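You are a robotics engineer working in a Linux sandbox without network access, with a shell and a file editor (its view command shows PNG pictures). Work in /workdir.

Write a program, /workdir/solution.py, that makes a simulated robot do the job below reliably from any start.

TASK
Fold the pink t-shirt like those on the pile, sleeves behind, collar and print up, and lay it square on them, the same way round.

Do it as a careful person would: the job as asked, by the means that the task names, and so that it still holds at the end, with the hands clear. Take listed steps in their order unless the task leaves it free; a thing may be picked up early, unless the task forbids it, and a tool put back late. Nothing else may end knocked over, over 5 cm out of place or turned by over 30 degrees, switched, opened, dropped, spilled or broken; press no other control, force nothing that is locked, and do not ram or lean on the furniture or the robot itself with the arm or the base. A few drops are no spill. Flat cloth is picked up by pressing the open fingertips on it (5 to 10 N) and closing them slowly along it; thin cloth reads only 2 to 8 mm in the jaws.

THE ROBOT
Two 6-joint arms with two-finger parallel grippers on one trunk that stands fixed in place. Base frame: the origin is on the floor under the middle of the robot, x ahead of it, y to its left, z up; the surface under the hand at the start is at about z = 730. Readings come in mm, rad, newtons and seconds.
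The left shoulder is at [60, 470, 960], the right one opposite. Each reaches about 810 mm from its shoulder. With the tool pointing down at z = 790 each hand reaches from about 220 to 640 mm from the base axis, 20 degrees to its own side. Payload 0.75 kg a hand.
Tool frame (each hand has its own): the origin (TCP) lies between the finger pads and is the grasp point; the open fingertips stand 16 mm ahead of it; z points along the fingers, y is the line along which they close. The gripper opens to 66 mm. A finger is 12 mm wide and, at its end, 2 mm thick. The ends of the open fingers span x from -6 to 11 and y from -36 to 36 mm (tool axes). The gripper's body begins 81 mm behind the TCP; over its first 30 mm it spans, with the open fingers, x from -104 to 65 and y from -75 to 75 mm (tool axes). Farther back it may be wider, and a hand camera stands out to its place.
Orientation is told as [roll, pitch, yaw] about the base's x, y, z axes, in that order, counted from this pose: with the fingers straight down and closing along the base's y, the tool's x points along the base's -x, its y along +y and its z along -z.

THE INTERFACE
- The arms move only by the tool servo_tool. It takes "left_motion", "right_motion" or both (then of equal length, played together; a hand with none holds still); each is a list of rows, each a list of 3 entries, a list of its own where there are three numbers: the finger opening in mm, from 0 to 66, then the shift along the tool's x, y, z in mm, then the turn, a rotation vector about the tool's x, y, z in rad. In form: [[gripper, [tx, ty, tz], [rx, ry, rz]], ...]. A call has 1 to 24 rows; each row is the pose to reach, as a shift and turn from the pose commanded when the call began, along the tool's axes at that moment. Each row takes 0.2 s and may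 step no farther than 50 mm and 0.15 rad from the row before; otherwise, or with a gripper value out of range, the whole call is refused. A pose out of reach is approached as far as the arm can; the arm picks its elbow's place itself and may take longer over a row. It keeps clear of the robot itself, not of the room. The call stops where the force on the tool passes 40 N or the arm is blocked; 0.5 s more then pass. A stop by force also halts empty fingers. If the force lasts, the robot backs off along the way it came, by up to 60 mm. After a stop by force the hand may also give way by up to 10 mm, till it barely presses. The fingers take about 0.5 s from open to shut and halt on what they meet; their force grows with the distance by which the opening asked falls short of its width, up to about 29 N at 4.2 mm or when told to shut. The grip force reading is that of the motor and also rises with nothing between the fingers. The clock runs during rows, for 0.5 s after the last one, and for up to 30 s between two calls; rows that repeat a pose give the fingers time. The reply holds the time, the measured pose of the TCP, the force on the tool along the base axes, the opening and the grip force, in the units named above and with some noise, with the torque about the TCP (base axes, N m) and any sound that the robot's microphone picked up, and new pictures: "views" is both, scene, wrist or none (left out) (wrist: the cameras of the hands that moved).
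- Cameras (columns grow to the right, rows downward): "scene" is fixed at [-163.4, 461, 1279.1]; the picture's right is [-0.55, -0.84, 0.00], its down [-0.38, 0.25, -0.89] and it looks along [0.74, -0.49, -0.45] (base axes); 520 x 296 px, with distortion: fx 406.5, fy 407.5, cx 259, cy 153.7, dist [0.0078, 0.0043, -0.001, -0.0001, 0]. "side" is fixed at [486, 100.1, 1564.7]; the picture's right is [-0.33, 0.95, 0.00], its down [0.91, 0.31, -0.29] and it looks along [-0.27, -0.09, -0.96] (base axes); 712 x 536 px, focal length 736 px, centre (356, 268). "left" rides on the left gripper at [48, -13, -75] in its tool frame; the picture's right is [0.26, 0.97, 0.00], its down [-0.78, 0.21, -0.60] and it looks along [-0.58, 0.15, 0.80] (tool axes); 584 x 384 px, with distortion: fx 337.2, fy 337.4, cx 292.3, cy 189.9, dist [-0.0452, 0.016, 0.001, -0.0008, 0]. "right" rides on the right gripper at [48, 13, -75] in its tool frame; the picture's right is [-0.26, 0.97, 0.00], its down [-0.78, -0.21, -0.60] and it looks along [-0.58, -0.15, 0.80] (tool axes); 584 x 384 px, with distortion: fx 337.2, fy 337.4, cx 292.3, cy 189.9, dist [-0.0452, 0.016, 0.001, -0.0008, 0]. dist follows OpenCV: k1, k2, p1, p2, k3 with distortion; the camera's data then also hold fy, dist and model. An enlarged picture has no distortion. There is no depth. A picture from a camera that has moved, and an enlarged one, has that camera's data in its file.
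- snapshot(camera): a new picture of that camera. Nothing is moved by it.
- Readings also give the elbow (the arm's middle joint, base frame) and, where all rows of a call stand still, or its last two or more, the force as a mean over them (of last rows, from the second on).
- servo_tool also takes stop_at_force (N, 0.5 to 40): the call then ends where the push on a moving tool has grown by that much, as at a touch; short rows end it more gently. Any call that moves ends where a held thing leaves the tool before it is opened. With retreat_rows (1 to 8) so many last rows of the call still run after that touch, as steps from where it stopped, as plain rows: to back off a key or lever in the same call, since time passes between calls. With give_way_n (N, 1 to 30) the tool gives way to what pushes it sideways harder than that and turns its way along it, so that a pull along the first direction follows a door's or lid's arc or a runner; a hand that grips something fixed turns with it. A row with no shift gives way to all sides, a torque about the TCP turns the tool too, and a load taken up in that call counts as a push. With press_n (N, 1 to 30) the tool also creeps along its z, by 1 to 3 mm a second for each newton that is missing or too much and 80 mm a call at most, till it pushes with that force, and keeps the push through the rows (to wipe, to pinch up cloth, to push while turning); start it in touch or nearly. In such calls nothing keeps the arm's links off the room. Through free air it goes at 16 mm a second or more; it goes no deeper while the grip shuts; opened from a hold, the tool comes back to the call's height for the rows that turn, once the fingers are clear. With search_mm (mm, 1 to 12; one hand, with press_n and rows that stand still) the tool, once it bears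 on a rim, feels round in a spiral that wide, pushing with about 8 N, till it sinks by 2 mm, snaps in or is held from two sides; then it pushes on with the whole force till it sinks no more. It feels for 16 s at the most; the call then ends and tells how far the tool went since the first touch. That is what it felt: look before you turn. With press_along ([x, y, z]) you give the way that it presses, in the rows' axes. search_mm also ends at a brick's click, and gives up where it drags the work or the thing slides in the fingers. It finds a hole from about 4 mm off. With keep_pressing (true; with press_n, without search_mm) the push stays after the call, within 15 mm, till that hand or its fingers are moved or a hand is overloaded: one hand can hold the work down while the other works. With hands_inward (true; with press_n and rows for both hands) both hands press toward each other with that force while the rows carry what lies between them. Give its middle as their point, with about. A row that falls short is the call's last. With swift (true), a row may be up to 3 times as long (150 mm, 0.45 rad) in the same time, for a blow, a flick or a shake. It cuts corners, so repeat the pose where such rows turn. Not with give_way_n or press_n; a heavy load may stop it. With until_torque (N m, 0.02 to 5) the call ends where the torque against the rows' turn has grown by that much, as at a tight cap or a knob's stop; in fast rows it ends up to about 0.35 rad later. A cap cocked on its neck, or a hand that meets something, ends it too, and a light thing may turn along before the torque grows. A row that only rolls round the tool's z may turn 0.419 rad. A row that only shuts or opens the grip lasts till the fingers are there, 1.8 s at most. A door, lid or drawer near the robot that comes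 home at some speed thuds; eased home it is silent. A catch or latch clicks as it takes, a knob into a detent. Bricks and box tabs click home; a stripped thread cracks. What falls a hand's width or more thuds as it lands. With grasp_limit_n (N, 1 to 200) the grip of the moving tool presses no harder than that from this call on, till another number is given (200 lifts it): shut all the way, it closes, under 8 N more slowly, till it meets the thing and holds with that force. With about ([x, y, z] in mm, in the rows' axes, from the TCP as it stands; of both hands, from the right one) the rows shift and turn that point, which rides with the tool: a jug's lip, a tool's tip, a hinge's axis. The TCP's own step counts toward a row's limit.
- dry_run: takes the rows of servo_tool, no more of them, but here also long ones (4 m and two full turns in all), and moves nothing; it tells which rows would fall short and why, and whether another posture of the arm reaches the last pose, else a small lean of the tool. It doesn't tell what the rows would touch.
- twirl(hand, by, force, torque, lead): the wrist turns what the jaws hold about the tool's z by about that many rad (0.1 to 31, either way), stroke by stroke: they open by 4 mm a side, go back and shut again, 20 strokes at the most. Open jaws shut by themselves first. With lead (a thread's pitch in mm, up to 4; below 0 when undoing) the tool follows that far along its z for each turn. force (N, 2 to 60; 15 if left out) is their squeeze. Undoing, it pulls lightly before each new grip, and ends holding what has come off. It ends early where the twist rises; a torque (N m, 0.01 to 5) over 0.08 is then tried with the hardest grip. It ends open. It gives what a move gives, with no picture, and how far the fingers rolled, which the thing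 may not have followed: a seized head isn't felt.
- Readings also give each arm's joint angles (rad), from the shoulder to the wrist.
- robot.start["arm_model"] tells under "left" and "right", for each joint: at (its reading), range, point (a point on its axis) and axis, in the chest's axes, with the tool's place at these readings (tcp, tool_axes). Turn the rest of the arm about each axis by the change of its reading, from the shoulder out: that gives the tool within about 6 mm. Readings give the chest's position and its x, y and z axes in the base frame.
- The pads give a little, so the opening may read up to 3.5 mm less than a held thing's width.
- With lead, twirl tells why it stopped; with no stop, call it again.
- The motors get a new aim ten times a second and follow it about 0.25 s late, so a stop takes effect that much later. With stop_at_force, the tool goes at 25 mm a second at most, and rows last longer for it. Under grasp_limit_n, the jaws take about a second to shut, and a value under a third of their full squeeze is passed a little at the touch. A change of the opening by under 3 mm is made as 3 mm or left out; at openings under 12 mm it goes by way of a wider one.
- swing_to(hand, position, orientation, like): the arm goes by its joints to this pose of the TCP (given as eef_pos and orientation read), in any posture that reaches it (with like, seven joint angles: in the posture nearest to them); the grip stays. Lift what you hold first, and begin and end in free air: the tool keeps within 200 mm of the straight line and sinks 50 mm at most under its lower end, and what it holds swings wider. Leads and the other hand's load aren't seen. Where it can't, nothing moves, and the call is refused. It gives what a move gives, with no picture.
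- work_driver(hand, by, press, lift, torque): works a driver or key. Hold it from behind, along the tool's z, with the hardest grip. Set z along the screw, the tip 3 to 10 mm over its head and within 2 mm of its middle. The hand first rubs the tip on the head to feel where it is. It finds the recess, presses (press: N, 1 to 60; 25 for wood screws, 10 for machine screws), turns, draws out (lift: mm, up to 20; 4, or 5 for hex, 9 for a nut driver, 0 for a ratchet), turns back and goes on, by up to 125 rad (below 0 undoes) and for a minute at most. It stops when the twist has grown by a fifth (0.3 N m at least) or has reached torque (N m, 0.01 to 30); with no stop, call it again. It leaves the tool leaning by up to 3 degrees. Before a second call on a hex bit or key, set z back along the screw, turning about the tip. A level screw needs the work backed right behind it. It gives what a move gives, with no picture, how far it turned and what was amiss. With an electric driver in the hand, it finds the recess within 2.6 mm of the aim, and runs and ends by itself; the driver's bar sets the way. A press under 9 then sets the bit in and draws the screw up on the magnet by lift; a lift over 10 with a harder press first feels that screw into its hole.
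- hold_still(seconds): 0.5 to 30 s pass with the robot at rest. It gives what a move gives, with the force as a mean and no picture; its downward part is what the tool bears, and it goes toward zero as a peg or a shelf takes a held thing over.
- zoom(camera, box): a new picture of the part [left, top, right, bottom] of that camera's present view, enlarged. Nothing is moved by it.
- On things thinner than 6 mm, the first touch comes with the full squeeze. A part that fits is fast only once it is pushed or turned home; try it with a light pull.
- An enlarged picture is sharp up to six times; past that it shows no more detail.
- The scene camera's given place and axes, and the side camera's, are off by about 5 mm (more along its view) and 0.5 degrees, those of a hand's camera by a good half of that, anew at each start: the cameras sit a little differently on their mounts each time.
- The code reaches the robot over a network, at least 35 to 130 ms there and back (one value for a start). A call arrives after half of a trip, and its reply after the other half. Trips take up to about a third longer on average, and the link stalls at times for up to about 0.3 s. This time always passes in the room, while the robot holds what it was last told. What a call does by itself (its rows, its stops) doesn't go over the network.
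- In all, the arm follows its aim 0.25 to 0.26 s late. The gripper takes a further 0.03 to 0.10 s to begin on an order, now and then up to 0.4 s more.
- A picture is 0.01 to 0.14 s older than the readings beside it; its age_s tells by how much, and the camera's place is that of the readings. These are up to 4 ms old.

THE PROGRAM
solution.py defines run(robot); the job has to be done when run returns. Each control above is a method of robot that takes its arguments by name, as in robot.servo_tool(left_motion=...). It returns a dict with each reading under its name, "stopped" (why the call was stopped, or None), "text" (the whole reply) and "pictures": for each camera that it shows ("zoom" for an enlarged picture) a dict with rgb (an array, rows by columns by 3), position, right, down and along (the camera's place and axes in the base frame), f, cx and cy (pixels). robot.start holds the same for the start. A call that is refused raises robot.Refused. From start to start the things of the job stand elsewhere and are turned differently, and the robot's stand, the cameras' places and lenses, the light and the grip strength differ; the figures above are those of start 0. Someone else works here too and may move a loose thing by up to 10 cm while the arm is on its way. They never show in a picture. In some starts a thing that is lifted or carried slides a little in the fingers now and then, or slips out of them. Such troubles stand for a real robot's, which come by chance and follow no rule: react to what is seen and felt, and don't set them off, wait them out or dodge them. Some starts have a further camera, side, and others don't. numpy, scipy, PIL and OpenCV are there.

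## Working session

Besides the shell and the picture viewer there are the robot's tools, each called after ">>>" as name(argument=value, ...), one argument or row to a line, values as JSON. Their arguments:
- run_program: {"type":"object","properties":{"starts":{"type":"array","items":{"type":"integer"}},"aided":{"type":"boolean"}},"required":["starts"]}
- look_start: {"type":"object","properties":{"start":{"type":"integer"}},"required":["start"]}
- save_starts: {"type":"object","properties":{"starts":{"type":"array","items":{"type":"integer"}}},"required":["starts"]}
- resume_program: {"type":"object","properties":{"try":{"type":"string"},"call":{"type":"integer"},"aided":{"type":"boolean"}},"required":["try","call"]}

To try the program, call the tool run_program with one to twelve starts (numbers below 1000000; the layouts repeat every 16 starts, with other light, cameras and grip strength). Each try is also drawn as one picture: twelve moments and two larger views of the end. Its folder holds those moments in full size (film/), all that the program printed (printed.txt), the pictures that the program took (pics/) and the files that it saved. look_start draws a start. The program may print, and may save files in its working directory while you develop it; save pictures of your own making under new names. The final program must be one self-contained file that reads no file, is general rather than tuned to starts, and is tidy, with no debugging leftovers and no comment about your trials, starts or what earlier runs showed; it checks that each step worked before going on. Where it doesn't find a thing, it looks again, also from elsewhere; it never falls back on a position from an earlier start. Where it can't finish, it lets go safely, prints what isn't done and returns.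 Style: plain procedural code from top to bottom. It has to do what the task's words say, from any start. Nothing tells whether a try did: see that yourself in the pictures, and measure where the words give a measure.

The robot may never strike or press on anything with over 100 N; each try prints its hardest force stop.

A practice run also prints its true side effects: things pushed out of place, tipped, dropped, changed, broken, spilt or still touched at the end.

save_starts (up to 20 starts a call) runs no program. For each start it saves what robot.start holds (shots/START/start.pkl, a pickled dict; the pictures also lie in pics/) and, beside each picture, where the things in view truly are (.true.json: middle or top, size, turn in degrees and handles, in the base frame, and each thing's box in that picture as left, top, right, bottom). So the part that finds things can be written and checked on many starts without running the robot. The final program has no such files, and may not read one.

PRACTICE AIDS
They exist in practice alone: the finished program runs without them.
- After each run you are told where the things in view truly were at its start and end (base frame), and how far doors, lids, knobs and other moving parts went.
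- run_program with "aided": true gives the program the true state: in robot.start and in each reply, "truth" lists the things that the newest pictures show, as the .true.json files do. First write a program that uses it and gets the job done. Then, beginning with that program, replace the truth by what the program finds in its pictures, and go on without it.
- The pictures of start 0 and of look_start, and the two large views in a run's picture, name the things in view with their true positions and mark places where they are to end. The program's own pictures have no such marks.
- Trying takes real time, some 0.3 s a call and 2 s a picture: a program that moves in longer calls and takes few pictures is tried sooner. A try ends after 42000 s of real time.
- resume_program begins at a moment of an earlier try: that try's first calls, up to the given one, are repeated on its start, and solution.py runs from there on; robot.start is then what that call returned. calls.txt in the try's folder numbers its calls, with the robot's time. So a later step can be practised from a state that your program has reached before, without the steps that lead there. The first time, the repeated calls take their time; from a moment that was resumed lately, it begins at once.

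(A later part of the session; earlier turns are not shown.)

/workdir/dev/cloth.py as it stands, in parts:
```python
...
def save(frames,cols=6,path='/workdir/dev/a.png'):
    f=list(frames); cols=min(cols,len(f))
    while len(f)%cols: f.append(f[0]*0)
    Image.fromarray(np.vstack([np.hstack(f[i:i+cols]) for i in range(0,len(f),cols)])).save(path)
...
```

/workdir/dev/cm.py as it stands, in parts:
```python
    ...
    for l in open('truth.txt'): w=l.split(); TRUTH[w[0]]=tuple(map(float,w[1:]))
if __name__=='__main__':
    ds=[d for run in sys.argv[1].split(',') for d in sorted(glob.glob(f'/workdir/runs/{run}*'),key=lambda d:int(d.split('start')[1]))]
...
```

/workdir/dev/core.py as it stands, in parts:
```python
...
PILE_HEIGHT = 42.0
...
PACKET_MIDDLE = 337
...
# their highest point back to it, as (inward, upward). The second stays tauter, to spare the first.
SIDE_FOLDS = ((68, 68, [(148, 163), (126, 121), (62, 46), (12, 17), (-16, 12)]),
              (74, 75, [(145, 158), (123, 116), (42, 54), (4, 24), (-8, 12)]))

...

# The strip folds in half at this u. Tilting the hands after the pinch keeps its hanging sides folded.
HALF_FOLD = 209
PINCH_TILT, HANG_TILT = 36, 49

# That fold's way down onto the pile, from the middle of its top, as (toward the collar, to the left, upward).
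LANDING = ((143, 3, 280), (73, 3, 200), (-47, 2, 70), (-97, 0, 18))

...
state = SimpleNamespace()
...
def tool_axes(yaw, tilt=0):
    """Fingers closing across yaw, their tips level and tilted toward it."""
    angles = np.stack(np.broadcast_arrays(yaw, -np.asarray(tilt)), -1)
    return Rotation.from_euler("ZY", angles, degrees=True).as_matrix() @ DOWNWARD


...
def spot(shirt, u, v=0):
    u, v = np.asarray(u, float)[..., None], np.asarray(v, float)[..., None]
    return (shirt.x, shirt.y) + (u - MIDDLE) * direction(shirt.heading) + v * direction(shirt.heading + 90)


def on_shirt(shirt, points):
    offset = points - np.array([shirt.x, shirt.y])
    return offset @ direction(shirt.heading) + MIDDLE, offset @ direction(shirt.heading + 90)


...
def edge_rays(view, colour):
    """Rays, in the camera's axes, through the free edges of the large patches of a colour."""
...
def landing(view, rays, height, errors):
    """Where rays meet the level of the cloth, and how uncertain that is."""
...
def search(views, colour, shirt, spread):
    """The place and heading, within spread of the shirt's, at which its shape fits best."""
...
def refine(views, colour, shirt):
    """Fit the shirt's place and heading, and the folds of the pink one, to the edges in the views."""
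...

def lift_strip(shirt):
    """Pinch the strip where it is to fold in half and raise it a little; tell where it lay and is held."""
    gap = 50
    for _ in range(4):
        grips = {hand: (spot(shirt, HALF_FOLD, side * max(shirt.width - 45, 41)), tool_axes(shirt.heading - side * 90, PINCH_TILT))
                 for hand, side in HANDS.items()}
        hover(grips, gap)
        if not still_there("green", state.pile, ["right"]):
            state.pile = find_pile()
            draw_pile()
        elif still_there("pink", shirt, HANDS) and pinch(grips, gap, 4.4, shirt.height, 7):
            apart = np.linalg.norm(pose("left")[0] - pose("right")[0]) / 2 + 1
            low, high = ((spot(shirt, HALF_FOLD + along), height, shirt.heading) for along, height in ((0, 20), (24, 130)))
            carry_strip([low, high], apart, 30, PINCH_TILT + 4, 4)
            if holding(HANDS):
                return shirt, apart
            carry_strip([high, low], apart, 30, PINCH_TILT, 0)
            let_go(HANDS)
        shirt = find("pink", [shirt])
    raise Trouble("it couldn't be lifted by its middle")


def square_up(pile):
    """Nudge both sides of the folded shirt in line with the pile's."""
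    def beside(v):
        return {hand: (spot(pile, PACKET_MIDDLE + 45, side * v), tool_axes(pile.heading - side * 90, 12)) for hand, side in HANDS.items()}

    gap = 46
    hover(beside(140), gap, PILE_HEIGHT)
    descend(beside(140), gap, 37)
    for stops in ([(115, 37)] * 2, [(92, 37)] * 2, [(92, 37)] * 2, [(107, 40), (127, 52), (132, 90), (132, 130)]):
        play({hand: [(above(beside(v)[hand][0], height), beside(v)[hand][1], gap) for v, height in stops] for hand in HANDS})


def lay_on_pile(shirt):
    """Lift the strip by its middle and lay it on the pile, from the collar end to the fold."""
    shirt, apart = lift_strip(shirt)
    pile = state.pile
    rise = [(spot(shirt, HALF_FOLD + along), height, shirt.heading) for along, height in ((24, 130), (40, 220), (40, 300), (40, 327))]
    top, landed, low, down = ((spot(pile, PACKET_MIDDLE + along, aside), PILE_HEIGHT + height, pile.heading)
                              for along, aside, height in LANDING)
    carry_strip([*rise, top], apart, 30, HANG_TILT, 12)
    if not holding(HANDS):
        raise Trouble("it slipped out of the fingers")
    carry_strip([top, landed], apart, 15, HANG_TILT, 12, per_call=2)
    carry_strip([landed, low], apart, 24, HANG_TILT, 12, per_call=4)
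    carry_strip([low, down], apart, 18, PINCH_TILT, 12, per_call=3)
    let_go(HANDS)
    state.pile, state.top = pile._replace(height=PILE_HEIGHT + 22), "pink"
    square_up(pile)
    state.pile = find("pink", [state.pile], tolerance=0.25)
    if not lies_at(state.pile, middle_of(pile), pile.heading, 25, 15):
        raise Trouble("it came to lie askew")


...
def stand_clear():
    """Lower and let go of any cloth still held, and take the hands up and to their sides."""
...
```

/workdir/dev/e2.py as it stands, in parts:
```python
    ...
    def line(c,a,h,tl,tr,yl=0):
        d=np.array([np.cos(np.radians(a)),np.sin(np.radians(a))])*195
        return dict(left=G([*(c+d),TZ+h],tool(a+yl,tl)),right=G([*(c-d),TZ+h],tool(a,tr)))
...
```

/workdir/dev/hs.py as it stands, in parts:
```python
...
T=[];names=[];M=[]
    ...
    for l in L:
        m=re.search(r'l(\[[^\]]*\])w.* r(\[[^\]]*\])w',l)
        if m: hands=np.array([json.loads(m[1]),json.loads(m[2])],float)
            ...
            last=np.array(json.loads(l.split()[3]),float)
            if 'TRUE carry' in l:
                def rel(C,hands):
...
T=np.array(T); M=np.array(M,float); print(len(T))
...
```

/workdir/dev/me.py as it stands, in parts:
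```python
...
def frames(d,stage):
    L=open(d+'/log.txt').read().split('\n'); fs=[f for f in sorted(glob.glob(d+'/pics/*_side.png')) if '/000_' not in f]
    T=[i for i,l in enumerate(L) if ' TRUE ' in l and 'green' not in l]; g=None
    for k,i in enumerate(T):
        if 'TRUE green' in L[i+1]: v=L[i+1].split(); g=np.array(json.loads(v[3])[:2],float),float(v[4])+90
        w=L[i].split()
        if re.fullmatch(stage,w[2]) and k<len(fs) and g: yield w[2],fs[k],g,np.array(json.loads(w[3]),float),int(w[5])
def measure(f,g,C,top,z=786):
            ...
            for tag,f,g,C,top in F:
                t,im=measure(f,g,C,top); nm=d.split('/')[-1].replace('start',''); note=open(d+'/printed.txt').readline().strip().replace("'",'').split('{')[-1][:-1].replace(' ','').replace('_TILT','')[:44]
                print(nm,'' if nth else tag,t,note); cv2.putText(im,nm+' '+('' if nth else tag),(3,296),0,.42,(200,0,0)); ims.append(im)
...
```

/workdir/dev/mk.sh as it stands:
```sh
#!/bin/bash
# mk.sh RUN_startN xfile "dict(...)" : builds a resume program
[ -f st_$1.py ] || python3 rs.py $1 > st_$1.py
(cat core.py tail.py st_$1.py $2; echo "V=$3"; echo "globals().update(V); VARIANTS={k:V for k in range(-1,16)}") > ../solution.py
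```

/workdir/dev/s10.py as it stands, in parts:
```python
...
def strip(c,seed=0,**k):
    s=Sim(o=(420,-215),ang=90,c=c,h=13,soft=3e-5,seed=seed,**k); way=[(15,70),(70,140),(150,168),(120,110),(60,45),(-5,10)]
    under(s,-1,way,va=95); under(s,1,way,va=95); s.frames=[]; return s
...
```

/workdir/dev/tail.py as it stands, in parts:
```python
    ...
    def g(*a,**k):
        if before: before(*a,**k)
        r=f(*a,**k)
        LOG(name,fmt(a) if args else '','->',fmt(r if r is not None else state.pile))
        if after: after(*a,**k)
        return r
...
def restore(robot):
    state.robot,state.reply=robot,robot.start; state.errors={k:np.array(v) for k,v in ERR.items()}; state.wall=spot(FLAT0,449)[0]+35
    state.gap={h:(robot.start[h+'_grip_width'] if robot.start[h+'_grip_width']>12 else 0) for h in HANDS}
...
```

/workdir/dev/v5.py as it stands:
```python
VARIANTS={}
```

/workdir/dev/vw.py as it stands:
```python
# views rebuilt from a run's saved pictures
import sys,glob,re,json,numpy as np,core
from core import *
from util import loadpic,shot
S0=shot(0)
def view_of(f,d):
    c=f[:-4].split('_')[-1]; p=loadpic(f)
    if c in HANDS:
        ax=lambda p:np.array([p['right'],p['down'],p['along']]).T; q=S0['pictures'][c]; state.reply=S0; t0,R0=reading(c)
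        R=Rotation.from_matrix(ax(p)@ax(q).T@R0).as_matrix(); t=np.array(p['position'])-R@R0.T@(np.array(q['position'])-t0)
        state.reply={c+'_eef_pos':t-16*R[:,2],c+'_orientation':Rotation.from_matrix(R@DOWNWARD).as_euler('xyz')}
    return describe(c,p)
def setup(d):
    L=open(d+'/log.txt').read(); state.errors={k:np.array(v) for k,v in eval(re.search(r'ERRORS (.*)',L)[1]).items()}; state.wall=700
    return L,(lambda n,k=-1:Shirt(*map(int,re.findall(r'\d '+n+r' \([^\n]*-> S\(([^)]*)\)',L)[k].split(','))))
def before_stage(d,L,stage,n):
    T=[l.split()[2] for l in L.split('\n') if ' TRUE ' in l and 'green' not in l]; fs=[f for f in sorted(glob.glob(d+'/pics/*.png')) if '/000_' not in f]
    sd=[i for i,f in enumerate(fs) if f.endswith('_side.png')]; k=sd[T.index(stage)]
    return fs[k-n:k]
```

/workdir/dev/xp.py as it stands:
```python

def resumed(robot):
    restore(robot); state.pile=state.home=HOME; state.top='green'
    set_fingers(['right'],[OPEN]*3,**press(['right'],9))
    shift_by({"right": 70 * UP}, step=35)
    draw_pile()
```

```bash
cd /workdir/dev && cat sk.py | head -30; python3 hs.py 042,043,044,048,049,050,055 >/dev/null; python3 - <<'E'
import numpy as np,re,json,glob
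z=np.load('hs.npz'); T,M,N=z['T'],z['M'],z['names']
F={}
def add(k,v): F.setdefault(k,[]).append(v)
for n,t in zip(N,T):
    d='../runs/'+n.replace('_','_start'); L=open(d+'/log.txt').read().split('\n')
    i=max(k for k,l in enumerate(L) if ' pinch (' in l); S=[float(x) for x in re.findall(r'slide_shirt .*-> S\(([^)]*)',"\n".join(L))[-1].split(',')]
    H=lambda l:re.search(r'l(\[[^\]]*\])w([\d.]+)/.* r(\[[^\]]*\])w([\d.]+)/',l)
    h=H(L[i-1]); a=np.radians(S[2]); eu=np.array([np.cos(a),np.sin(a),0]); ev=np.array([-np.sin(a),np.cos(a),0]); c=np.array([S[0],S[1],0])
    l,r=np.array(json.loads(h[1]))-c,np.array(json.loads(h[3]))-c
    add('du',(l-r)@eu); add('vl',l@ev); add('vr',-r@ev); add('wl',float(h[2])); add('wr',float(h[4])); add('dz',l[2]-r[2]); add('w',S[4]); add('taper',S[5]); add('head',S[2])
    h=H(L[i-2]); add('zl',json.loads(h[1])[2]); add('zr',json.loads(h[3])[2])
    add('s_skew',t[0,:2,0].mean()-t[0,4,0]); add('s_mid',(t[0,:2,0].mean()+t[0,4,0])/2); add('s_hemL',t[0,0,0]); add('s_hemR',-t[0,1,0]); add('s_slvL',t[0,3,0]); add('s_slvR',t[0,2,0]); add('s_neck',t[0,4,0])
    e=re.search(r'ERRORS (.*)',"\n".join(L)); E=eval(e[1])
    for hn in('left','right'):
        for j in(12,13,14): add(hn[0]+'e%d'%j,np.degrees(E[hn][j]))
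Y={'top skew':T[:,2,:2,0].mean(1)-T[:,2,4,0],'top hemL':T[:,2,0,0],'top hemR':-T[:,2,1,0],'down hemL':T[:,5,0,0],'down hemR':-T[:,5,1,0],'down neck':T[:,5,4,0],'width':M[:,0]}
print(len(N),' '.join('%s %.0f±%.0f'%(k,np.mean(v),np.std(v)) for k,v in F.items()))
for k,y in Y.items():
    ok=(M[:,-1]==0) if k=='width' else np.ones(len(y),bool)
    c={f:np.corrcoef(np.array(v)[ok],y[ok])[0,1] for f,v in F.items()}
    print('%9s %.0f±%.0f'%(k,y[ok].mean(),y[ok].std()),' '.join('%s %.2f(%.1f)'%(f,c[f],c[f]*y[ok].std()/np.std(np.array(F[f])[ok])) for f in sorted(c,key=lambda f:-abs(c[f]))[:6]))
E
```

```text
from vw import *
R=[]
for run in sys.argv[1].split(','):
  for d in sorted(glob.glob(f'../runs/{run}_*'),key=lambda d:int(d.split('start')[1])):
    L=open(d+'/log.txt').read(); Ls=L.split('\n')
    ip=[i for i,l in enumerate(Ls) if re.search(r' pinch .*,50,4.40.*True',l)]; S=re.findall(r'lay_on_pile \(S\(([^)]*)',L)
    if not ip or not S: continue
    ip=ip[-1]; S=Shirt(*map(float,S[0].split(',')))
    hp=lambda i:np.array([json.loads(m) for m in re.findall(r'[lr](\[[^]]*\])w',Ls[i])],float)
    it=[i for i in range(ip) if ' TRUE ' in Ls[i] and 'green' not in Ls[i]][-1]; C0=np.array(json.loads(Ls[it].split()[3]),float)
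    rows=[i for i in range(it,ip) if '    . ' in Ls[i]]; op=[i for i in rows if re.search(r'w(4[789]|5[012])\.\d',Ls[i])]; fp=[i for i in op if ' P ' in Ls[i]][0]
    def dl(i): u,v=on_shirt(S,hp(i)[:,:2]); return u[0]-u[1]
    ic=[i for i,l in enumerate(Ls) if ' carry_strip ' in l][-4]; b=hp(ic-1); C=np.array(json.loads(Ls[ic+2].split()[3]),float)
    m=b.mean(0); e=(b[0]-b[1])[:2]; e/=np.linalg.norm(e); v=(C[:,:2]-m[:2])@e; u0,v0=on_shirt(S,C0[:,:2]); up,vp=on_shirt(S,hp(op[-1])[:,:2])
    j=[i for i,l in enumerate(Ls) if 'TRUE lay_on_pile' in l][0]; E=np.array(json.loads(Ls[j].split()[3]),float); g=[l for l in Ls if 'TRUE green' in l and float(l.split()[0])<=float(Ls[j].split()[0])][-1].split()
    P=placed(FOLDED,np.array(json.loads(g[3])[:2],float),float(g[4])+90); ue,ve=on_shirt(P,E[:,:2])
    r=[dl(fp-1),dl(op[-1]),dl(rows[-2]),vp.mean(),b[0,2]-b[1,2],v0[4],v[4]-v0[4],v[:2].mean()-v0[:2].mean(),ve[4],ve[:2].mean(),ve[4]-v0[4]-(ve[:2].mean()-v0[:2].mean()),ue[0]-ue[1],u0[0]-u0[1]]; R.append(r)
    if len(sys.argv)>2: print(d[-11:].replace('start',''),*['%4.0f'%x for x in r])
R=np.array(R); np.set_printoptions(linewidth=200,suppress=True)
print('d_free d_open d_shut vmid dz neck0 dneckTop dhemTop neckEnd hemEnd skew hemdu hemdu0',len(R)); print(np.round(R.mean(0),1)); print(np.round(R.std(0),1)); c=np.corrcoef(R.T)
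for k in (6,7,8,10): print(np.round(c[k],2))
for k in range(3): print(np.polyfit(R[:,k],R[:,10],1).round(2))
82 du 1±3 vl 46±2 vr 43±3 wl 6±1 wr 6±1 dz 14±5 w 85±5 taper -4±3 head 9±1 zl 741±3 zr 740±4 s_skew 3±14 s_mid -5±5 s_hemL 26±16 s_hemR 32±12 s_slvL -44±35 s_slvR 36±14 s_neck -6±9 le12 -1±2 le13 1±1 le14 0±3 re12 0±3 re13 0±1 re14 0±2
 top skew 18±15 s_neck -0.31(-0.5) head -0.31(-3.4) vl 0.30(1.8) s_mid -0.28(-0.9) w 0.27(0.8) zl 0.24(1.2)
 top hemL 38±17 s_hemL 0.34(0.4) vl 0.30(2.1) taper -0.24(-1.2) s_skew 0.23(0.3) le12 -0.17(-1.6) s_mid 0.14(0.5)
 top hemR 25±15 re13 -0.42(-4.4) dz 0.40(1.3) zr -0.36(-1.5) re12 0.24(1.3) vr 0.22(1.1) le14 0.20(1.1)
down hemL 47±21 s_hemL 0.35(0.5) vl 0.30(2.6) taper -0.28(-1.7) s_slvL 0.24(0.1) vr 0.23(1.6) s_hemR 0.20(0.3)
down hemR 36±18 re13 -0.30(-3.6) re12 0.19(1.2) le14 0.19(1.2) re14 0.18(1.6) taper -0.14(-0.7) wl -0.13(-3.6)
down neck -11±11 s_neck 0.52(0.7) s_skew -0.40(-0.3) s_mid 0.37(0.9) re12 -0.33(-1.3) du 0.31(1.3) wr -0.26(-5.0)
    width 201±12 w 0.40(1.0) vl 0.29(1.5) le14 0.25(1.1) s_hemL 0.24(0.2) head -0.23(-2.2) re13 -0.21(-1.7)
```

```bash
cd /workdir/dev && cat > hq.py <<'E'
# hands' line (du, dz, apart, mid) per call from the pinch to the release, and cloth in the fixed strip frame at the first lift
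import sys,re,json,glob,numpy as np
R=[];Q=[]
for run in sys.argv[1].split(','):
  for d in sorted(glob.glob(f'../runs/{run}_*')):
    L=open(d+'/log.txt').read().split('\n'); J='\n'.join(L)
    if ' lay_on_pile ' not in J: continue
    i=max(k for k,l in enumerate(L) if ' pinch (' in l); g=lambda n:[float(x) for x in re.findall(n+r' .*-> S\(([^)]*)',J)[-1].split(',')]; S,P=g('slide_shirt'),g('draw_pile')
    H=lambda l:np.array([json.loads(m) for m in re.findall(r'[lr](\[[^]]*\])w',l)],float)
    def fr(S): a=np.radians(S[2]); return np.array([[np.cos(a),np.sin(a),0],[-np.sin(a),np.cos(a),0],[0,0,1]]),np.array([S[0],S[1],730])
    cs=[k for k,l in enumerate(L) if ' carry_strip ' in l and k>i]
    if len(cs)!=5: continue
    rows=[]
    for k,s in [(i-2,S),(i-1,S),(cs[0]-1,S)]+[(c-1,P) for c in cs[1:]]:
        E,c=fr(s); h=(H(L[k])-c)@E.T; rows.append(np.r_[h[0]-h[1],h.mean(0)])
    R.append(rows); E,c=fr(S); t0=[l for l in L[:i] if ' TRUE ' in l and 'green' not in l][-1]
    Q.append([(np.array(json.loads(l.split()[3]),float)-c)@E.T for l in (t0,L[cs[0]+2])])
R=np.array(R);Q=np.array(Q); print(len(R))
for n,m,s in zip(('shut','raised','130','top','landed','low','down'),R.mean(0),R.std(0)): print('%7s du %3.0f±%.0f apart %3.0f±%.0f dz %3.0f±%.0f | mid u %3.0f±%.0f v %3.0f±%.0f z %3.0f±%.0f'%(n,*np.c_[m,s].ravel()))
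D=Q[:,1]-Q[:,0]
for i,n in((0,'hemL'),(1,'hemR'),(3,'slvL'),(2,'slvR'),(4,'neck')): print(n,'at',Q[:,0,i].mean(0).round(),'moved',D[:,i].mean(0).round(),D[:,i].std(0).round())
E
python3 hq.py 048,049,050,055
```

```text
47
   shut du  -2±2 apart  76±3 dz   0±5 | mid u -11±1 v   2±1 z  11±3
 raised du   0±3 apart  87±3 dz  14±5 | mid u -16±1 v   1±1 z  23±3
    130 du  -0±2 apart  90±4 dz   3±2 | mid u   1±1 v   1±1 z 124±1
    top du   4±2 apart  95±4 dz   1±3 | mid u 255±3 v   5±2 z 330±1
 landed du   1±1 apart  90±3 dz   1±2 | mid u 185±3 v   4±1 z 243±1
    low du  -1±1 apart  90±3 dz  -8±3 | mid u  66±3 v   3±1 z 115±1
   down du  -1±3 apart  90±4 dz   2±2 | mid u  17±2 v  -1±1 z  61±1
hemL at [-219.   19.    2.] moved [106.  16.  -0.] [ 6. 10.  1.]
hemR at [-223.  -24.    2.] moved [105.  12.  -0.] [ 6. 10.  1.]
slvL at [115. -49.   2.] moved [-67.   4.   1.] [11.  6.  2.]
slvR at [126.  32.   5.] moved [-58.   2.   6.] [5. 5. 3.]
neck at [203.  -6.   3.] moved [-56.  -5.  -0.] [4. 8. 1.]
```

```bash
cd /workdir/dev && python3 - <<'E'
s=open('core.py').read()
a=s.index('def lift_strip'); b=s.index('def square_up')
f=s[a:b].replace('''        grips = {hand: (spot(shirt, HALF_FOLD, side * max(shirt.width - 45, 41)), tool_axes(shirt.heading - side * 90, PINCH_TILT))''','''        held = shirt._replace(heading=shirt.heading + LINE)
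        grips = {hand: (spot(held, HALF_FOLD, side * max(shirt.width - 45, 41) + SHIFT), tool_axes(shirt.heading + YAW - side * 90, PINCH_TILT))''').replace("low, high = ((spot(shirt, HALF_FOLD + along), height, shirt.heading)","low, high = ((spot(held, HALF_FOLD + along), height, held.heading)").replace("return shirt, apart","return held, apart")
open('xt.py','w').write("LINE=YAW=SHIFT=0\n"+f+'''
def resumed(robot):
    restore(robot); state.pile=PILE; state.top='green'
    lay_on_pile(STRIP); stand_clear()
''')
E
cat > cn.py <<'E'
# cn.py RUN_start stage -> call number at which that stage's log line was written
import sys,re
d='/workdir/runs/'+sys.argv[1]; t=[float(l.split()[0]) for l in open(d+'/log.txt') if re.match(r' *[\d.]+ '+sys.argv[2]+' ',l)][-1]
print(sys.argv[1],max(int(l.split()[0]) for l in open(d+'/calls.txt') if float(l.split()[1])<=t+0.25 and (float(l.split()[1])<=t+0.05 or 'snap' in l)))
E
for s in 95 116 135 136; do python3 cn.py 055_start$s draw_pile; done; ./mk.sh 055_start95 xt.py "dict(LINE=-6,YAW=-6)"; grep -A3 "draw_pile (" ../runs/055_start95/log.txt | cut -c1-100; sed -n '106,114p' ../runs/055_start95/calls.txt
```

```text
055_start95 98
055_start116 103
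055_start135 94
055_start136 113
106.8 draw_pile () -> S(284,-185,19,2,89,0,225,34)
106.8   TRUE draw_pile [[218,100,732],[221,61,732],[558,170,734],[566,46,731],[639,143,732]] [446,11
106.8   TRUE green [396,-152,761] -71.0
110.2     . 11  l[416,148,809]w49.9/0F[0,-1,2] r[426,74,813]w49.5/0F[-7,-8,2]
106 116.5 s snapshot
107 116.6 s snapshot
108 116.8 s snapshot
109 118.0 s servo_tool
110 119.1 s servo_tool
111 120.4 s servo_tool
112 121.6 s servo_tool
113 126.7 s servo_tool
114 132.7 s servo_tool
```

>>> resume_program(
  try="055_start95",
  call=98,
  aided=true,
)

```text
start 95: the program ran to its end; ended at 169 s after 50 calls; force stops 0; side effects: shirt pile was pushed out of place; picture: runs/056_start95/film.png
truly, at the start (base frame, mm): stencilled pink t-shirt middle [453.0, 49.0, 732.0], its own corners (two of the hem, then the upper outer ends) [[213.0, 203.0, 732.0], [231.0, -130.0, 732.0], [582.0, -196.0, 733.0], [554.0, 308.0, 733.0]], the middle of its top edge [656.0, 61.0, 732.0], 100% lying open; folded green t-shirt middle [433.0, -476.0, 761.0], turned -78.0 degrees
truly, at the end (base frame, mm): stencilled pink t-shirt middle [377.0, -154.0, 788.0], its own corners (two of the hem, then the upper outer ends) [[437.0, -76.0, 778.0], [458.0, -179.0, 781.0], [441.0, -116.0, 781.0], [440.0, -171.0, 783.0]], the middle of its top edge [478.0, -110.0, 773.0], 27% lying open; folded green t-shirt middle [394.0, -151.0, 761.0], turned -70.0 degrees; folded yellow t-shirt middle [403.0, -142.0, 740.0], turned -73.0 degrees; shut orange tin middle [308.0, -708.0, 740.0], turned -110.0 degrees
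L 9 {'LINE': -6, 'YAW': -6}
t 169.0
```

```bash
cd /workdir/dev && cat > h1.py <<'E'
# h1.py RUN_start,... -> one line of true lateral positions per run, plus the final measure; a.png
import sys,glob,re,json,numpy as np,cv2
from me import frames,measure,Image
ims=[]
for nm in sys.argv[1].split(','):
  for d in sorted(glob.glob(f'../runs/{nm}*')):
    L=open(d+'/log.txt').read().split('\n'); rows=[]; seen=False
    for l in L:
        m=re.search(r'l(\[[^\]]*\])w.* r(\[[^\]]*\])w',l)
        if m: hands=np.array([json.loads(m[1]),json.loads(m[2])],float)
        if ' pinch (' in l: rows=[]
        if 'TRUE carry' in l:
            ev=(hands[0]-hands[1])[:2]; ev/=np.linalg.norm(ev); rows.append((np.array(json.loads(l.split()[3]),float)-hands.mean(0))[:,:2]@ev)
    F=list(frames(d,'stand_clear'))[:1]; t,im=measure(*F[0][1:]); n=d[8:].replace('start',''); note=open(d+'/printed.txt').readline().strip().replace("'",'').split('{')[-1][:-1].replace(' ','')[:60]
    print(n,' | '.join(' '.join('%3.0f'%r[i] for i in(0,1,3,2,4)) for r in (rows[0],rows[1],rows[-1])),'|',t[5:],note); cv2.putText(im,n,(3,296),0,.42,(200,0,0)); ims.append(im)
c=min(6,len(ims))
while len(ims)%c: ims.append(ims[0]*0)
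Image.fromarray(np.vstack([np.hstack(ims[i:i+c]) for i in range(0,len(ims),c)])).save('a.png')
E
rm -f a.png; python3 h1.py 055_start95,056; ./mk.sh 055_start95 xt.py "dict(LINE=6,YAW=6)"
```

```text
055_95  35  -5 -89  29 -23 |  66 -19 -41  42 -19 |  79 -23 -32  47 -21 | 221x243 w 167/194/221 edges L+22 R+10 N+10 F +4 out 23, 7 fill 0.79 neck 101,-22 h37 
056_95  20 -21 -72  48   8 |  48 -37 -49  16  10 |  47 -57 -42   9  -0 | 199x238 w 159/182/198 edges L +6 R +4 N+12 F -2 out 12, 4 fill 0.83 neck  93, 10 h40 LINE:-6,YAW:-6
```

>>> resume_program(
  try="055_start95",
  call=98,
  aided=true,
)

```text
start 95: the program ran to its end; ended at 164 s after 50 calls; force stops 0; side effects: shirt pile was pushed out of place; picture: runs/057_start95/film.png
truly, at the start (base frame, mm): stencilled pink t-shirt middle [453.0, 49.0, 732.0], its own corners (two of the hem, then the upper outer ends) [[213.0, 203.0, 732.0], [231.0, -130.0, 732.0], [582.0, -196.0, 733.0], [554.0, 308.0, 733.0]], the middle of its top edge [656.0, 61.0, 732.0], 100% lying open; folded green t-shirt middle [433.0, -476.0, 761.0], turned -78.0 degrees
truly, at the end (base frame, mm): stencilled pink t-shirt middle [377.0, -151.0, 784.0], its own corners (two of the hem, then the upper outer ends) [[424.0, -41.0, 768.0], [454.0, -140.0, 782.0], [415.0, -92.0, 782.0], [450.0, -168.0, 789.0]], the middle of its top edge [491.0, -136.0, 773.0], 29% lying open; folded green t-shirt middle [398.0, -152.0, 761.0], turned -69.0 degrees; folded yellow t-shirt middle [406.0, -143.0, 740.0], turned -74.0 degrees; shut orange tin middle [308.0, -708.0, 740.0], turned -110.0 degrees
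L 9 {'LINE': 6, 'YAW': 6}
t 163.9
```

```bash
cd /workdir/dev && rm -f a.png; python3 h1.py 056,055_start95,057; ./mk.sh 055_start116 xt.py "dict(LINE=-5,YAW=-5)"
```

```text
056_95  20 -21 -72  48   8 |  48 -37 -49  16  10 |  47 -57 -42   9  -0 | 199x238 w 159/182/198 edges L +6 R +4 N+12 F -2 out 12, 4 fill 0.83 neck  93, 10 h40 LINE:-6,YAW:-6
055_95  35  -5 -89  29 -23 |  66 -19 -41  42 -19 |  79 -23 -32  47 -21 | 221x243 w 167/194/221 edges L+22 R+10 N+10 F +4 out 23, 7 fill 0.79 neck 101,-22 h37 
057_95  46   5 -86  27 -34 |  79  -0 -42  39 -18 |  80 -20 -44  40 -31 | 223x243 w 174/196/221 edges L+26 R +8 N+16 F -2 out 16,10 fill 0.79 neck  93,-18 h36 LINE:6,YAW:6
```

View /workdir/dev/a.png

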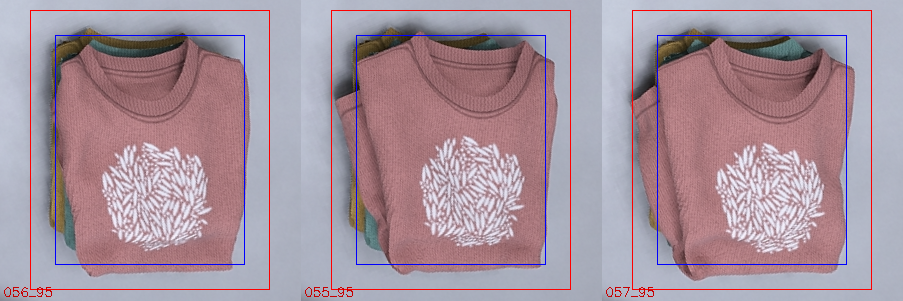

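```bash
cd /workdir/dev && cat > lo.py <<'E'
from vw import *
from PIL import Image
import pickle,os
from concurrent.futures import ProcessPoolExecutor
z=np.load('hs.npz'); T,N=z['T'],z['names']
def one(n):
    d='../runs/'+n.replace('_','_start'); L,g=setup(d); S=g('slide_shirt')
    Tg=[l.split()[2] for l in L.split('\n') if ' TRUE ' in l and 'green' not in l]; fs=[f for f in sorted(glob.glob(d+'/pics/*.png')) if '/000_' not in f]
    sd=[i for i,f in enumerate(fs) if f.endswith('_side.png')]
    if len(sd)<len(Tg): return None
    k=sd[max(i for i,t in enumerate(Tg) if t=='slide_shirt')]; V=[view_of(f,d) for f in fs[k-3:k]]
    S=refine(V,'pink',S)
    P=[landing(v,edge_rays(v,'pink'),S.height,state.errors) for v in V]
    return S,g('slide_shirt'),[(np.c_[on_shirt(S,p)],w) for p,w in P],fs[k-3:k]
if __name__=='__main__':
    with ProcessPoolExecutor(2) as ex: R=list(ex.map(one,N))
    pickle.dump(R,open('lo.pkl','wb')); print(sum(r is not None for r in R))
E
OMP_NUM_THREADS=1 python3 lo.py; cat > lo2.py <<'E'
from vw import *
import pickle
z=np.load('hs.npz'); T,N=z['T'],z['names']; R=pickle.load(open('lo.pkl','rb'))
us=np.arange(20,420,30); E=[];K=[]
for k,r in enumerate(R):
    if r is None: continue
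    S,_,P,_=r; p=np.vstack([q for q,w in P[:2]]); e=[]
    for s in (1,-1): e.append([np.median(s*p[m,1]) if (m:=(abs(p[:,0]-u)<20)&(abs(s*p[:,1]-S.width)<30)).sum()>1 else np.nan for u in us])
    E.append(e);K.append(k)
E=np.array(E);T=T[K]; np.set_printoptions(linewidth=200,suppress=True,precision=1)
C=(E[:,0]-E[:,1])/2; print(us); print('L',np.nanmean(E[:,0],0)); print('R',np.nanmean(E[:,1],0)); print('c',np.nanmean(C,0)); print('sd',np.nanstd(C,0)); print(np.isnan(C).sum(0))
for nm,k in(('130',1),('top',2),('down',5)):
    y=T[:,k,:2,0].mean(1)-T[:,k,4,0]; print(nm,y.mean().round(),y.std().round())
    for lab,X in(('c',C),('L',E[:,0]),('R',E[:,1])): print('  ',lab,np.round([np.corrcoef(X[m:=~np.isnan(X[:,i]),i],y[m])[0,1] for i in range(len(us))],2)*100)
E
python3 lo2.py
```

```text
82
[ 20  50  80 110 140 170 200 230 260 290 320 350 380 410]
L [91.5 88.9 87.6 86.9 86.  85.3 84.7 84.1 83.4 83.3 84.  83.9 82.7 79. ]
R [88.  89.  88.9 87.8 86.  83.6 82.3 81.7 81.8 82.6 84.7 86.4 88.6 85.1]
c [ 1.  -0.1 -0.6 -0.4  0.   0.9  1.2  1.2  0.8  0.3 -0.4 -1.2 -3.  -3. ]
sd [1.5 1.1 0.9 0.8 0.7 0.9 0.9 0.9 0.7 0.7 1.4 1.5 2.2 2.5]
[19  3  0  0  0  0  0  0  0  0  0  0  0  1]
130 25.0 13.0
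   c [  2.  13.   4. -13.  -4.   3.  -7.  -7.  -4.   9.  16.  27.  24.  13.]
   L [11. 13. 18. 19. 21. 21. 22. 23. 24. 26. 24. 27. 27. 23.]
   R [ 9. 12. 17. 21. 20. 19. 23. 25. 25. 24. 19. 18. 11. 15.]
top 18.0 15.0
   c [-22.  19.  21.  -5.  -5. -10. -22. -23. -22.   3.  16.  26.  34.  25.]
   L [ 7. 26. 31. 27. 29. 29. 28. 27. 25. 24. 21. 23. 26. 21.]
   R [29. 24. 24. 26. 28. 30. 34. 35. 31. 25. 16. 13.  2. -0.]
down 16.0 16.0
   c [-23.  22.  27.  -0.   5.  -2. -14. -13. -15.   3.  11.  13.  22.  15.]
   L [11. 27. 32. 27. 28. 27. 26. 24. 22. 22. 18. 17. 21. 16.]
   R [30. 24. 24. 25. 25. 25. 29. 28. 26. 22. 15. 14.  5.  3.]
```

>>> resume_program(
  try="055_start116",
  call=103,
  aided=true,
)

```text
start 116: the program ran to its end; ended at 162 s after 47 calls; force stops 0; side effects: shirt pile was pushed out of place; picture: runs/058_start116/film.png
truly, at the start (base frame, mm): stencilled pink t-shirt middle [428.0, 103.0, 732.0], its own corners (two of the hem, then the upper outer ends) [[196.0, 269.0, 732.0], [197.0, -64.0, 732.0], [544.0, -149.0, 733.0], [542.0, 356.0, 733.0]], the middle of its top edge [631.0, 104.0, 732.0], 100% lying open; folded green t-shirt middle [378.0, -385.0, 761.0], turned -91.0 degrees; folded yellow t-shirt middle [388.0, -383.0, 740.0], turned -93.0 degrees
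truly, at the end (base frame, mm): stencilled pink t-shirt middle [369.0, -147.0, 789.0], its own corners (two of the hem, then the upper outer ends) [[419.0, -99.0, 773.0], [428.0, -152.0, 785.0], [400.0, -85.0, 799.0], [422.0, -180.0, 781.0]], the middle of its top edge [478.0, -108.0, 774.0], 25% lying open; folded green t-shirt middle [393.0, -146.0, 761.0], turned -69.0 degrees; folded yellow t-shirt middle [402.0, -138.0, 740.0], turned -73.0 degrees; shut orange tin middle [308.0, -658.0, 740.0], turned -110.0 degrees
L 9 {'LINE': -5, 'YAW': -5}
t 161.4
```

```bash
cd /workdir/dev && rm -f a.png; python3 h1.py 055_start116,058; ./mk.sh 055_start95 xt.py "dict(LINE=0,YAW=-6)"
```

```text
055_116  20   8 -53  34  -9 |  58  -9 -12  22 -21 |  74  -7 -11  18 -15 | 217x241 w 171/196/212 edges L+20 R +8 N +8 F +4 out 15,10 fill 0.83 neck 107, -8 h43 
058_116  -5 -18 -46  40   5 |  17 -21 -45  42   0 |  33 -21 -44  53   4 | 178x232 w 159/171/175 edges L -4 R -8 N+10 F -8 out  6, 3 fill 0.90 neck  93,  5 h43 LINE:-5,YAW:-5
```

View /workdir/dev/a.png

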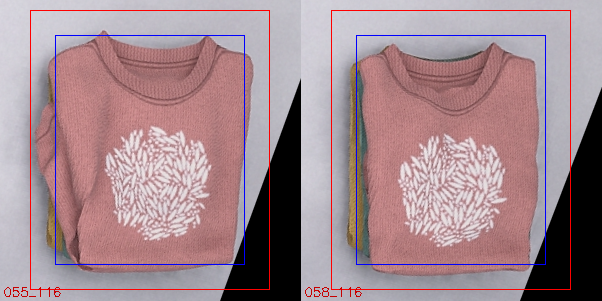

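```bash
cd /workdir/dev && python3 - <<'E'
s=open('core.py').read()
def rep(a,b):
    global s
    assert s.count(a)==1,a
    s=s.replace(a,b)
rep("SIDE_FOLDS = ((68, 68,","SIDE_FOLDS = ((70, 70,")
rep("              (74, 75, [","              (75, 76, [")
rep('''# The strip folds in half at this u. Tilting the hands after the pinch keeps its hanging sides folded.
HALF_FOLD = 209
''','''# The strip folds in half at this u, with the grip turned a little so that the halves hang in line.
# Tilting the hands after the pinch keeps its hanging sides folded.
HALF_FOLD, GRIP_TURN = 210, -3
''')
rep('''from the middle of its top, as (toward the collar, to the left, upward).
LANDING = ((143, 3, 280), (73, 3, 200), (-47, 2, 70), (-97, 0, 18))''','''from the middle of its top, as (toward the collar, upward).
LANDING = ((143, 280), (73, 200), (-47, 70), (-96, 18))''')
rep('''    top, landed, low, down = ((spot(pile, PACKET_MIDDLE + along, aside), PILE_HEIGHT + height, pile.heading)
                              for along, aside, height in LANDING)''','''    top, landed, low, down = ((spot(pile, PACKET_MIDDLE + along), PILE_HEIGHT + height, pile.heading) for along, height in LANDING)''')
rep('''        grips = {hand: (spot(shirt, HALF_FOLD, side * max(shirt.width - 45, 41)), tool_axes(shirt.heading - side * 90, PINCH_TILT))''','''        held = shirt._replace(heading=shirt.heading + GRIP_TURN)
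        grips = {hand: (spot(held, HALF_FOLD, side * max(held.width - 45, 41)), tool_axes(held.heading - side * 90, PINCH_TILT))''')
rep("low, high = ((spot(shirt, HALF_FOLD + along), height, shirt.heading)","low, high = ((spot(held, HALF_FOLD + along), height, held.heading)")
rep("return shirt, apart","return held, apart")
rep("tool_axes(pile.heading - side * 90, 12))","tool_axes(pile.heading - side * 90, 18))")
open('core.py','w').write(s)
E
cp core.py core_059.py; cat core.py tail.py v5.py > ../solution.py
```

```text
(no output)
```

>>> run_program(
  starts=[130,131,132,133,134,135,136,137,138,139,140,141],
  aided=true,
)

```text
start 130: the program ran to its end; ended at 183 s after 167 calls; force stops 0; side effects: none; picture: runs/059_start130/film.png
truly, at the start (base frame, mm): stencilled pink t-shirt middle [446.0, -35.0, 732.0], its own corners (two of the hem, then the upper outer ends) [[213.0, 130.0, 732.0], [216.0, -203.0, 732.0], [563.0, -286.0, 733.0], [559.0, 218.0, 733.0]], the middle of its top edge [649.0, -33.0, 732.0], 100% lying open; folded green t-shirt middle [422.0, -545.0, 761.0], turned -60.0 degrees; folded yellow t-shirt middle [428.0, -540.0, 740.0], turned -62.0 degrees
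truly, at the end (base frame, mm): stencilled pink t-shirt middle [425.0, -539.0, 784.0], its own corners (two of the hem, then the upper outer ends) [[467.0, -468.0, 776.0], [519.0, -550.0, 777.0], [445.0, -466.0, 791.0], [495.0, -522.0, 773.0]], the middle of its top edge [534.0, -485.0, 773.0], 29% lying open; folded green t-shirt middle [443.0, -529.0, 761.0], turned -57.0 degrees; folded yellow t-shirt middle [449.0, -525.0, 740.0], turned -61.0 degrees
L 2 {}
t 182.6

start 131: the program ran to its end; ended at 180 s after 160 calls; force stops 0; side effects: none; picture: runs/059_start131/film.png
truly, at the start (base frame, mm): stencilled pink t-shirt middle [424.0, 12.0, 732.0], its own corners (two of the hem, then the upper outer ends) [[192.0, 177.0, 732.0], [193.0, -156.0, 732.0], [540.0, -240.0, 733.0], [537.0, 265.0, 733.0]], the middle of its top edge [627.0, 13.0, 732.0], 100% lying open; folded green t-shirt middle [439.0, -446.0, 761.0], turned -109.0 degrees; folded yellow t-shirt middle [449.0, -443.0, 740.0], turned -112.0 degrees
truly, at the end (base frame, mm): stencilled pink t-shirt middle [429.0, -435.0, 785.0], its own corners (two of the hem, then the upper outer ends) [[526.0, -404.0, 778.0], [479.0, -521.0, 773.0], [502.0, -427.0, 782.0], [490.0, -462.0, 776.0]], the middle of its top edge [540.0, -478.0, 773.0], 30% lying open; folded green t-shirt middle [443.0, -443.0, 761.0], turned -107.0 degrees; folded yellow t-shirt middle [453.0, -441.0, 740.0], turned -110.0 degrees
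L 3 {}
t 179.5

start 132: the program ran to its end; ended at 177 s after 159 calls; force stops 0; side effects: none; picture: runs/059_start132/film.png
truly, at the start (base frame, mm): stencilled pink t-shirt middle [428.0, 103.0, 732.0], its own corners (two of the hem, then the upper outer ends) [[196.0, 269.0, 732.0], [197.0, -64.0, 732.0], [544.0, -149.0, 733.0], [542.0, 356.0, 733.0]], the middle of its top edge [631.0, 104.0, 732.0], 100% lying open; folded green t-shirt middle [378.0, -385.0, 761.0], turned -91.0 degrees; folded yellow t-shirt middle [388.0, -383.0, 740.0], turned -93.0 degrees
truly, at the end (base frame, mm): stencilled pink t-shirt middle [369.0, -391.0, 788.0], its own corners (two of the hem, then the upper outer ends) [[422.0, -378.0, 780.0], [425.0, -441.0, 776.0], [440.0, -361.0, 793.0], [405.0, -395.0, 773.0]], the middle of its top edge [496.0, -417.0, 773.0], 28% lying open; folded green t-shirt middle [388.0, -384.0, 761.0], turned -93.0 degrees; folded yellow t-shirt middle [399.0, -386.0, 740.0], turned -96.0 degrees; shut orange tin middle [308.0, -658.0, 740.0], turned -110.0 degrees
L 4 {}
t 177.0

start 133: the program ran to its end; ended at 210 s after 181 calls; force stops 0; side effects: none; picture: runs/059_start133/film.png
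truly, at the start (base frame, mm): stencilled pink t-shirt middle [497.0, -88.0, 732.0], its own corners (two of the hem, then the upper outer ends) [[298.0, 116.0, 732.0], [240.0, -212.0, 732.0], [567.0, -356.0, 733.0], [653.0, 141.0, 733.0]], the middle of its top edge [697.0, -123.0, 732.0], 100% lying open; folded green t-shirt middle [502.0, -547.0, 761.0], turned -69.0 degrees; folded yellow t-shirt middle [511.0, -538.0, 740.0], turned -72.0 degrees
truly, at the end (base frame, mm): stencilled pink t-shirt middle [502.0, -541.0, 787.0], its own corners (two of the hem, then the upper outer ends) [[550.0, -492.0, 778.0], [586.0, -551.0, 777.0], [560.0, -483.0, 780.0], [527.0, -514.0, 780.0]], the middle of its top edge [614.0, -504.0, 773.0], 29% lying open; folded green t-shirt middle [523.0, -535.0, 761.0], turned -68.0 degrees; folded yellow t-shirt middle [530.0, -528.0, 740.0], turned -71.0 degrees
L 5 {}
t 210.1

start 134: the program ran to its end; ended at 181 s after 159 calls; force stops 0; side effects: none; picture: runs/059_start134/film.png
truly, at the start (base frame, mm): stencilled pink t-shirt middle [465.0, 115.0, 732.0], its own corners (two of the hem, then the upper outer ends) [[226.0, 271.0, 732.0], [242.0, -62.0, 732.0], [592.0, -131.0, 733.0], [568.0, 373.0, 733.0]], the middle of its top edge [668.0, 125.0, 732.0], 100% lying open
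truly, at the end (base frame, mm): stencilled pink t-shirt middle [381.0, -389.0, 788.0], its own corners (two of the hem, then the upper outer ends) [[448.0, -361.0, 779.0], [422.0, -444.0, 792.0], [453.0, -363.0, 795.0], [432.0, -407.0, 773.0]], the middle of its top edge [486.0, -425.0, 773.0], 30% lying open; folded green t-shirt middle [395.0, -391.0, 761.0], turned -102.0 degrees; folded yellow t-shirt middle [405.0, -392.0, 740.0], turned -104.0 degrees; shut orange tin middle [308.0, -658.0, 740.0], turned -110.0 degrees
L 6 {}
t 180.8

start 135: the program ran to its end; ended at 164 s after 155 calls; force stops 0; side effects: none; picture: runs/059_start135/film.png
truly, at the start (base frame, mm): stencilled pink t-shirt middle [463.0, 129.0, 732.0], its own corners (two of the hem, then the upper outer ends) [[204.0, 248.0, 732.0], [268.0, -79.0, 732.0], [624.0, -96.0, 732.0], [527.0, 399.0, 733.0]], the middle of its top edge [662.0, 169.0, 732.0], 100% lying open; folded green t-shirt middle [440.0, -347.0, 761.0], turned -86.0 degrees; folded yellow t-shirt middle [452.0, -340.0, 740.0], turned -89.0 degrees
truly, at the end (base frame, mm): stencilled pink t-shirt middle [426.0, -339.0, 789.0], its own corners (two of the hem, then the upper outer ends) [[497.0, -334.0, 773.0], [494.0, -369.0, 774.0], [473.0, -305.0, 796.0], [455.0, -368.0, 783.0]], the middle of its top edge [546.0, -323.0, 773.0], 26% lying open; folded green t-shirt middle [451.0, -335.0, 761.0], turned -85.0 degrees; folded yellow t-shirt middle [463.0, -331.0, 740.0], turned -88.0 degrees; shut orange tin middle [308.0, -608.0, 740.0], turned -110.0 degrees; shut green tin middle [357.0, -675.0, 740.0], turned -85.0 degrees; shut purple tin middle [250.0, -670.0, 740.0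], turned -78.0 degrees
L 7 {}
t 164.0

start 136: the program ran to its end; ended at 181 s after 172 calls; force stops 0; side effects: none; picture: runs/059_start136/film.png
truly, at the start (base frame, mm): stencilled pink t-shirt middle [417.0, -122.0, 732.0], its own corners (two of the hem, then the upper outer ends) [[180.0, 37.0, 732.0], [191.0, -295.0, 732.0], [540.0, -370.0, 733.0], [522.0, 134.0, 732.0]], the middle of its top edge [620.0, -115.0, 732.0], 100% lying open; folded green t-shirt middle [430.0, -580.0, 761.0], turned -84.0 degrees; folded yellow t-shirt middle [442.0, -571.0, 740.0], turned -87.0 degrees
truly, at the end (base frame, mm): stencilled pink t-shirt middle [432.0, -569.0, 787.0], its own corners (two of the hem, then the upper outer ends) [[504.0, -544.0, 776.0], [523.0, -612.0, 775.0], [471.0, -519.0, 789.0], [474.0, -570.0, 777.0]], the middle of its top edge [549.0, -571.0, 773.0], 28% lying open; folded green t-shirt middle [450.0, -566.0, 761.0], turned -85.0 degrees; folded yellow t-shirt middle [462.0, -559.0, 740.0], turned -88.0 degrees
L 8 {}
t 180.6

start 137: the program ran to its end; ended at 183 s after 165 calls; force stops 0; side effects: none; picture: runs/059_start137/film.png
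truly, at the start (base frame, mm): stencilled pink t-shirt middle [440.0, 121.0, 732.0], its own corners (two of the hem, then the upper outer ends) [[242.0, 326.0, 732.0], [183.0, -2.0, 732.0], [508.0, -148.0, 733.0], [598.0, 349.0, 733.0]], the middle of its top edge [640.0, 85.0, 732.0], 100% lying open; folded green t-shirt middle [495.0, -423.0, 761.0], turned -115.0 degrees
truly, at the end (base frame, mm): stencilled pink t-shirt middle [486.0, -413.0, 787.0], its own corners (two of the hem, then the upper outer ends) [[569.0, -387.0, 773.0], [550.0, -468.0, 781.0], [544.0, -367.0, 796.0], [528.0, -469.0, 785.0]], the middle of its top edge [588.0, -425.0, 779.0], 26% lying open; folded green t-shirt middle [504.0, -423.0, 761.0], turned -102.0 degrees; folded yellow t-shirt middle [509.0, -425.0, 740.0], turned -105.0 degrees; shut orange tin middle [308.0, -658.0, 740.0], turned -110.0 degrees
L 9 {}
t 182.8

start 138: the program ran to its end; ended at 175 s after 159 calls; force stops 0; side effects: none; picture: runs/059_start138/film.png
truly, at the start (base frame, mm): stencilled pink t-shirt middle [424.0, 167.0, 732.0], its own corners (two of the hem, then the upper outer ends) [[194.0, 335.0, 732.0], [191.0, 2.0, 732.0], [537.0, -86.0, 733.0], [541.0, 418.0, 733.0]], the middle of its top edge [627.0, 166.0, 732.0], 100% lying open; folded green t-shirt middle [399.0, -294.0, 761.0], turned -107.0 degrees; folded yellow t-shirt middle [408.0, -292.0, 740.0], turned -110.0 degrees
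truly, at the end (base frame, mm): stencilled pink t-shirt middle [382.0, -300.0, 785.0], its own corners (two of the hem, then the upper outer ends) [[465.0, -250.0, 780.0], [452.0, -340.0, 777.0], [448.0, -282.0, 781.0], [433.0, -303.0, 777.0]], the middle of its top edge [492.0, -340.0, 773.0], 29% lying open; folded green t-shirt middle [395.0, -301.0, 761.0], turned -101.0 degrees; folded yellow t-shirt middle [406.0, -303.0, 740.0], turned -104.0 degrees; shut orange tin middle [308.0, -608.0, 740.0], turned -110.0 degrees; shut green tin middle [357.0, -675.0, 740.0], turned -85.0 degrees; shut purple tin middle [250.0, -670.0, 740.0], turned -78.0 degrees
L 10 {}
t 175.3

start 139: the program ran to its end; ended at 198 s after 180 calls; force stops 0; side effects: none; picture: runs/059_start139/film.png
truly, at the start (base frame, mm): stencilled pink t-shirt middle [464.0, -64.0, 732.0], its own corners (two of the hem, then the upper outer ends) [[233.0, 103.0, 732.0], [232.0, -230.0, 732.0], [579.0, -316.0, 733.0], [579.0, 188.0, 733.0]], the middle of its top edge [667.0, -64.0, 732.0], 100% lying open; folded green t-shirt middle [453.0, -517.0, 761.0], turned -89.0 degrees; folded yellow t-shirt middle [463.0, -514.0, 740.0], turned -92.0 degrees
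truly, at the end (base frame, mm): stencilled pink t-shirt middle [449.0, -502.0, 789.0], its own corners (two of the hem, then the upper outer ends) [[532.0, -455.0, 773.0], [520.0, -519.0, 782.0], [498.0, -481.0, 785.0], [505.0, -502.0, 780.0]], the middle of its top edge [558.0, -512.0, 773.0], 25% lying open; folded green t-shirt middle [465.0, -505.0, 761.0], turned -88.0 degrees; folded yellow t-shirt middle [476.0, -501.0, 740.0], turned -91.0 degrees
L 11 {}
t 198.0

start 140: the program ran to its end; ended at 208 s after 177 calls; force stops 0; side effects: none; picture: runs/059_start140/film.png
truly, at the start (base frame, mm): stencilled pink t-shirt middle [481.0, 138.0, 732.0], its own corners (two of the hem, then the upper outer ends) [[270.0, 330.0, 732.0], [232.0, -1.0, 732.0], [567.0, -125.0, 733.0], [623.0, 376.0, 733.0]], the middle of its top edge [683.0, 116.0, 732.0], 100% lying open
truly, at the end (base frame, mm): stencilled pink t-shirt middle [538.0, -386.0, 788.0], its own corners (two of the hem, then the upper outer ends) [[594.0, -376.0, 773.0], [608.0, -432.0, 776.0], [599.0, -347.0, 791.0], [566.0, -391.0, 777.0]], the middle of its top edge [652.0, -413.0, 773.0], 27% lying open; folded green t-shirt middle [559.0, -388.0, 761.0], turned -100.0 degrees; folded yellow t-shirt middle [559.0, -391.0, 740.0], turned -98.0 degrees; shut orange tin middle [358.0, -658.0, 740.0], turned -110.0 degrees
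L 12 {}
t 207.7

start 141: the program ran to its end; ended at 191 s after 176 calls; force stops 0; side effects: none; picture: runs/059_start141/film.png
truly, at the start (base frame, mm): stencilled pink t-shirt middle [499.0, -105.0, 732.0], its own corners (two of the hem, then the upper outer ends) [[305.0, 103.0, 732.0], [239.0, -223.0, 732.0], [562.0, -375.0, 733.0], [661.0, 120.0, 733.0]], the middle of its top edge [698.0, -145.0, 732.0], 100% lying open; folded green t-shirt middle [474.0, -528.0, 761.0], turned -60.0 degrees; folded yellow t-shirt middle [480.0, -524.0, 740.0], turned -63.0 degrees
truly, at the end (base frame, mm): stencilled pink t-shirt middle [478.0, -518.0, 786.0], its own corners (two of the hem, then the upper outer ends) [[536.0, -461.0, 773.0], [558.0, -510.0, 776.0], [506.0, -447.0, 790.0], [560.0, -511.0, 778.0]], the middle of its top edge [585.0, -475.0, 773.0], 27% lying open; folded green t-shirt middle [497.0, -512.0, 761.0], turned -60.0 degrees; folded yellow t-shirt middle [502.0, -508.0, 740.0], turned -63.0 degrees
L 13 {}
t 190.4
```

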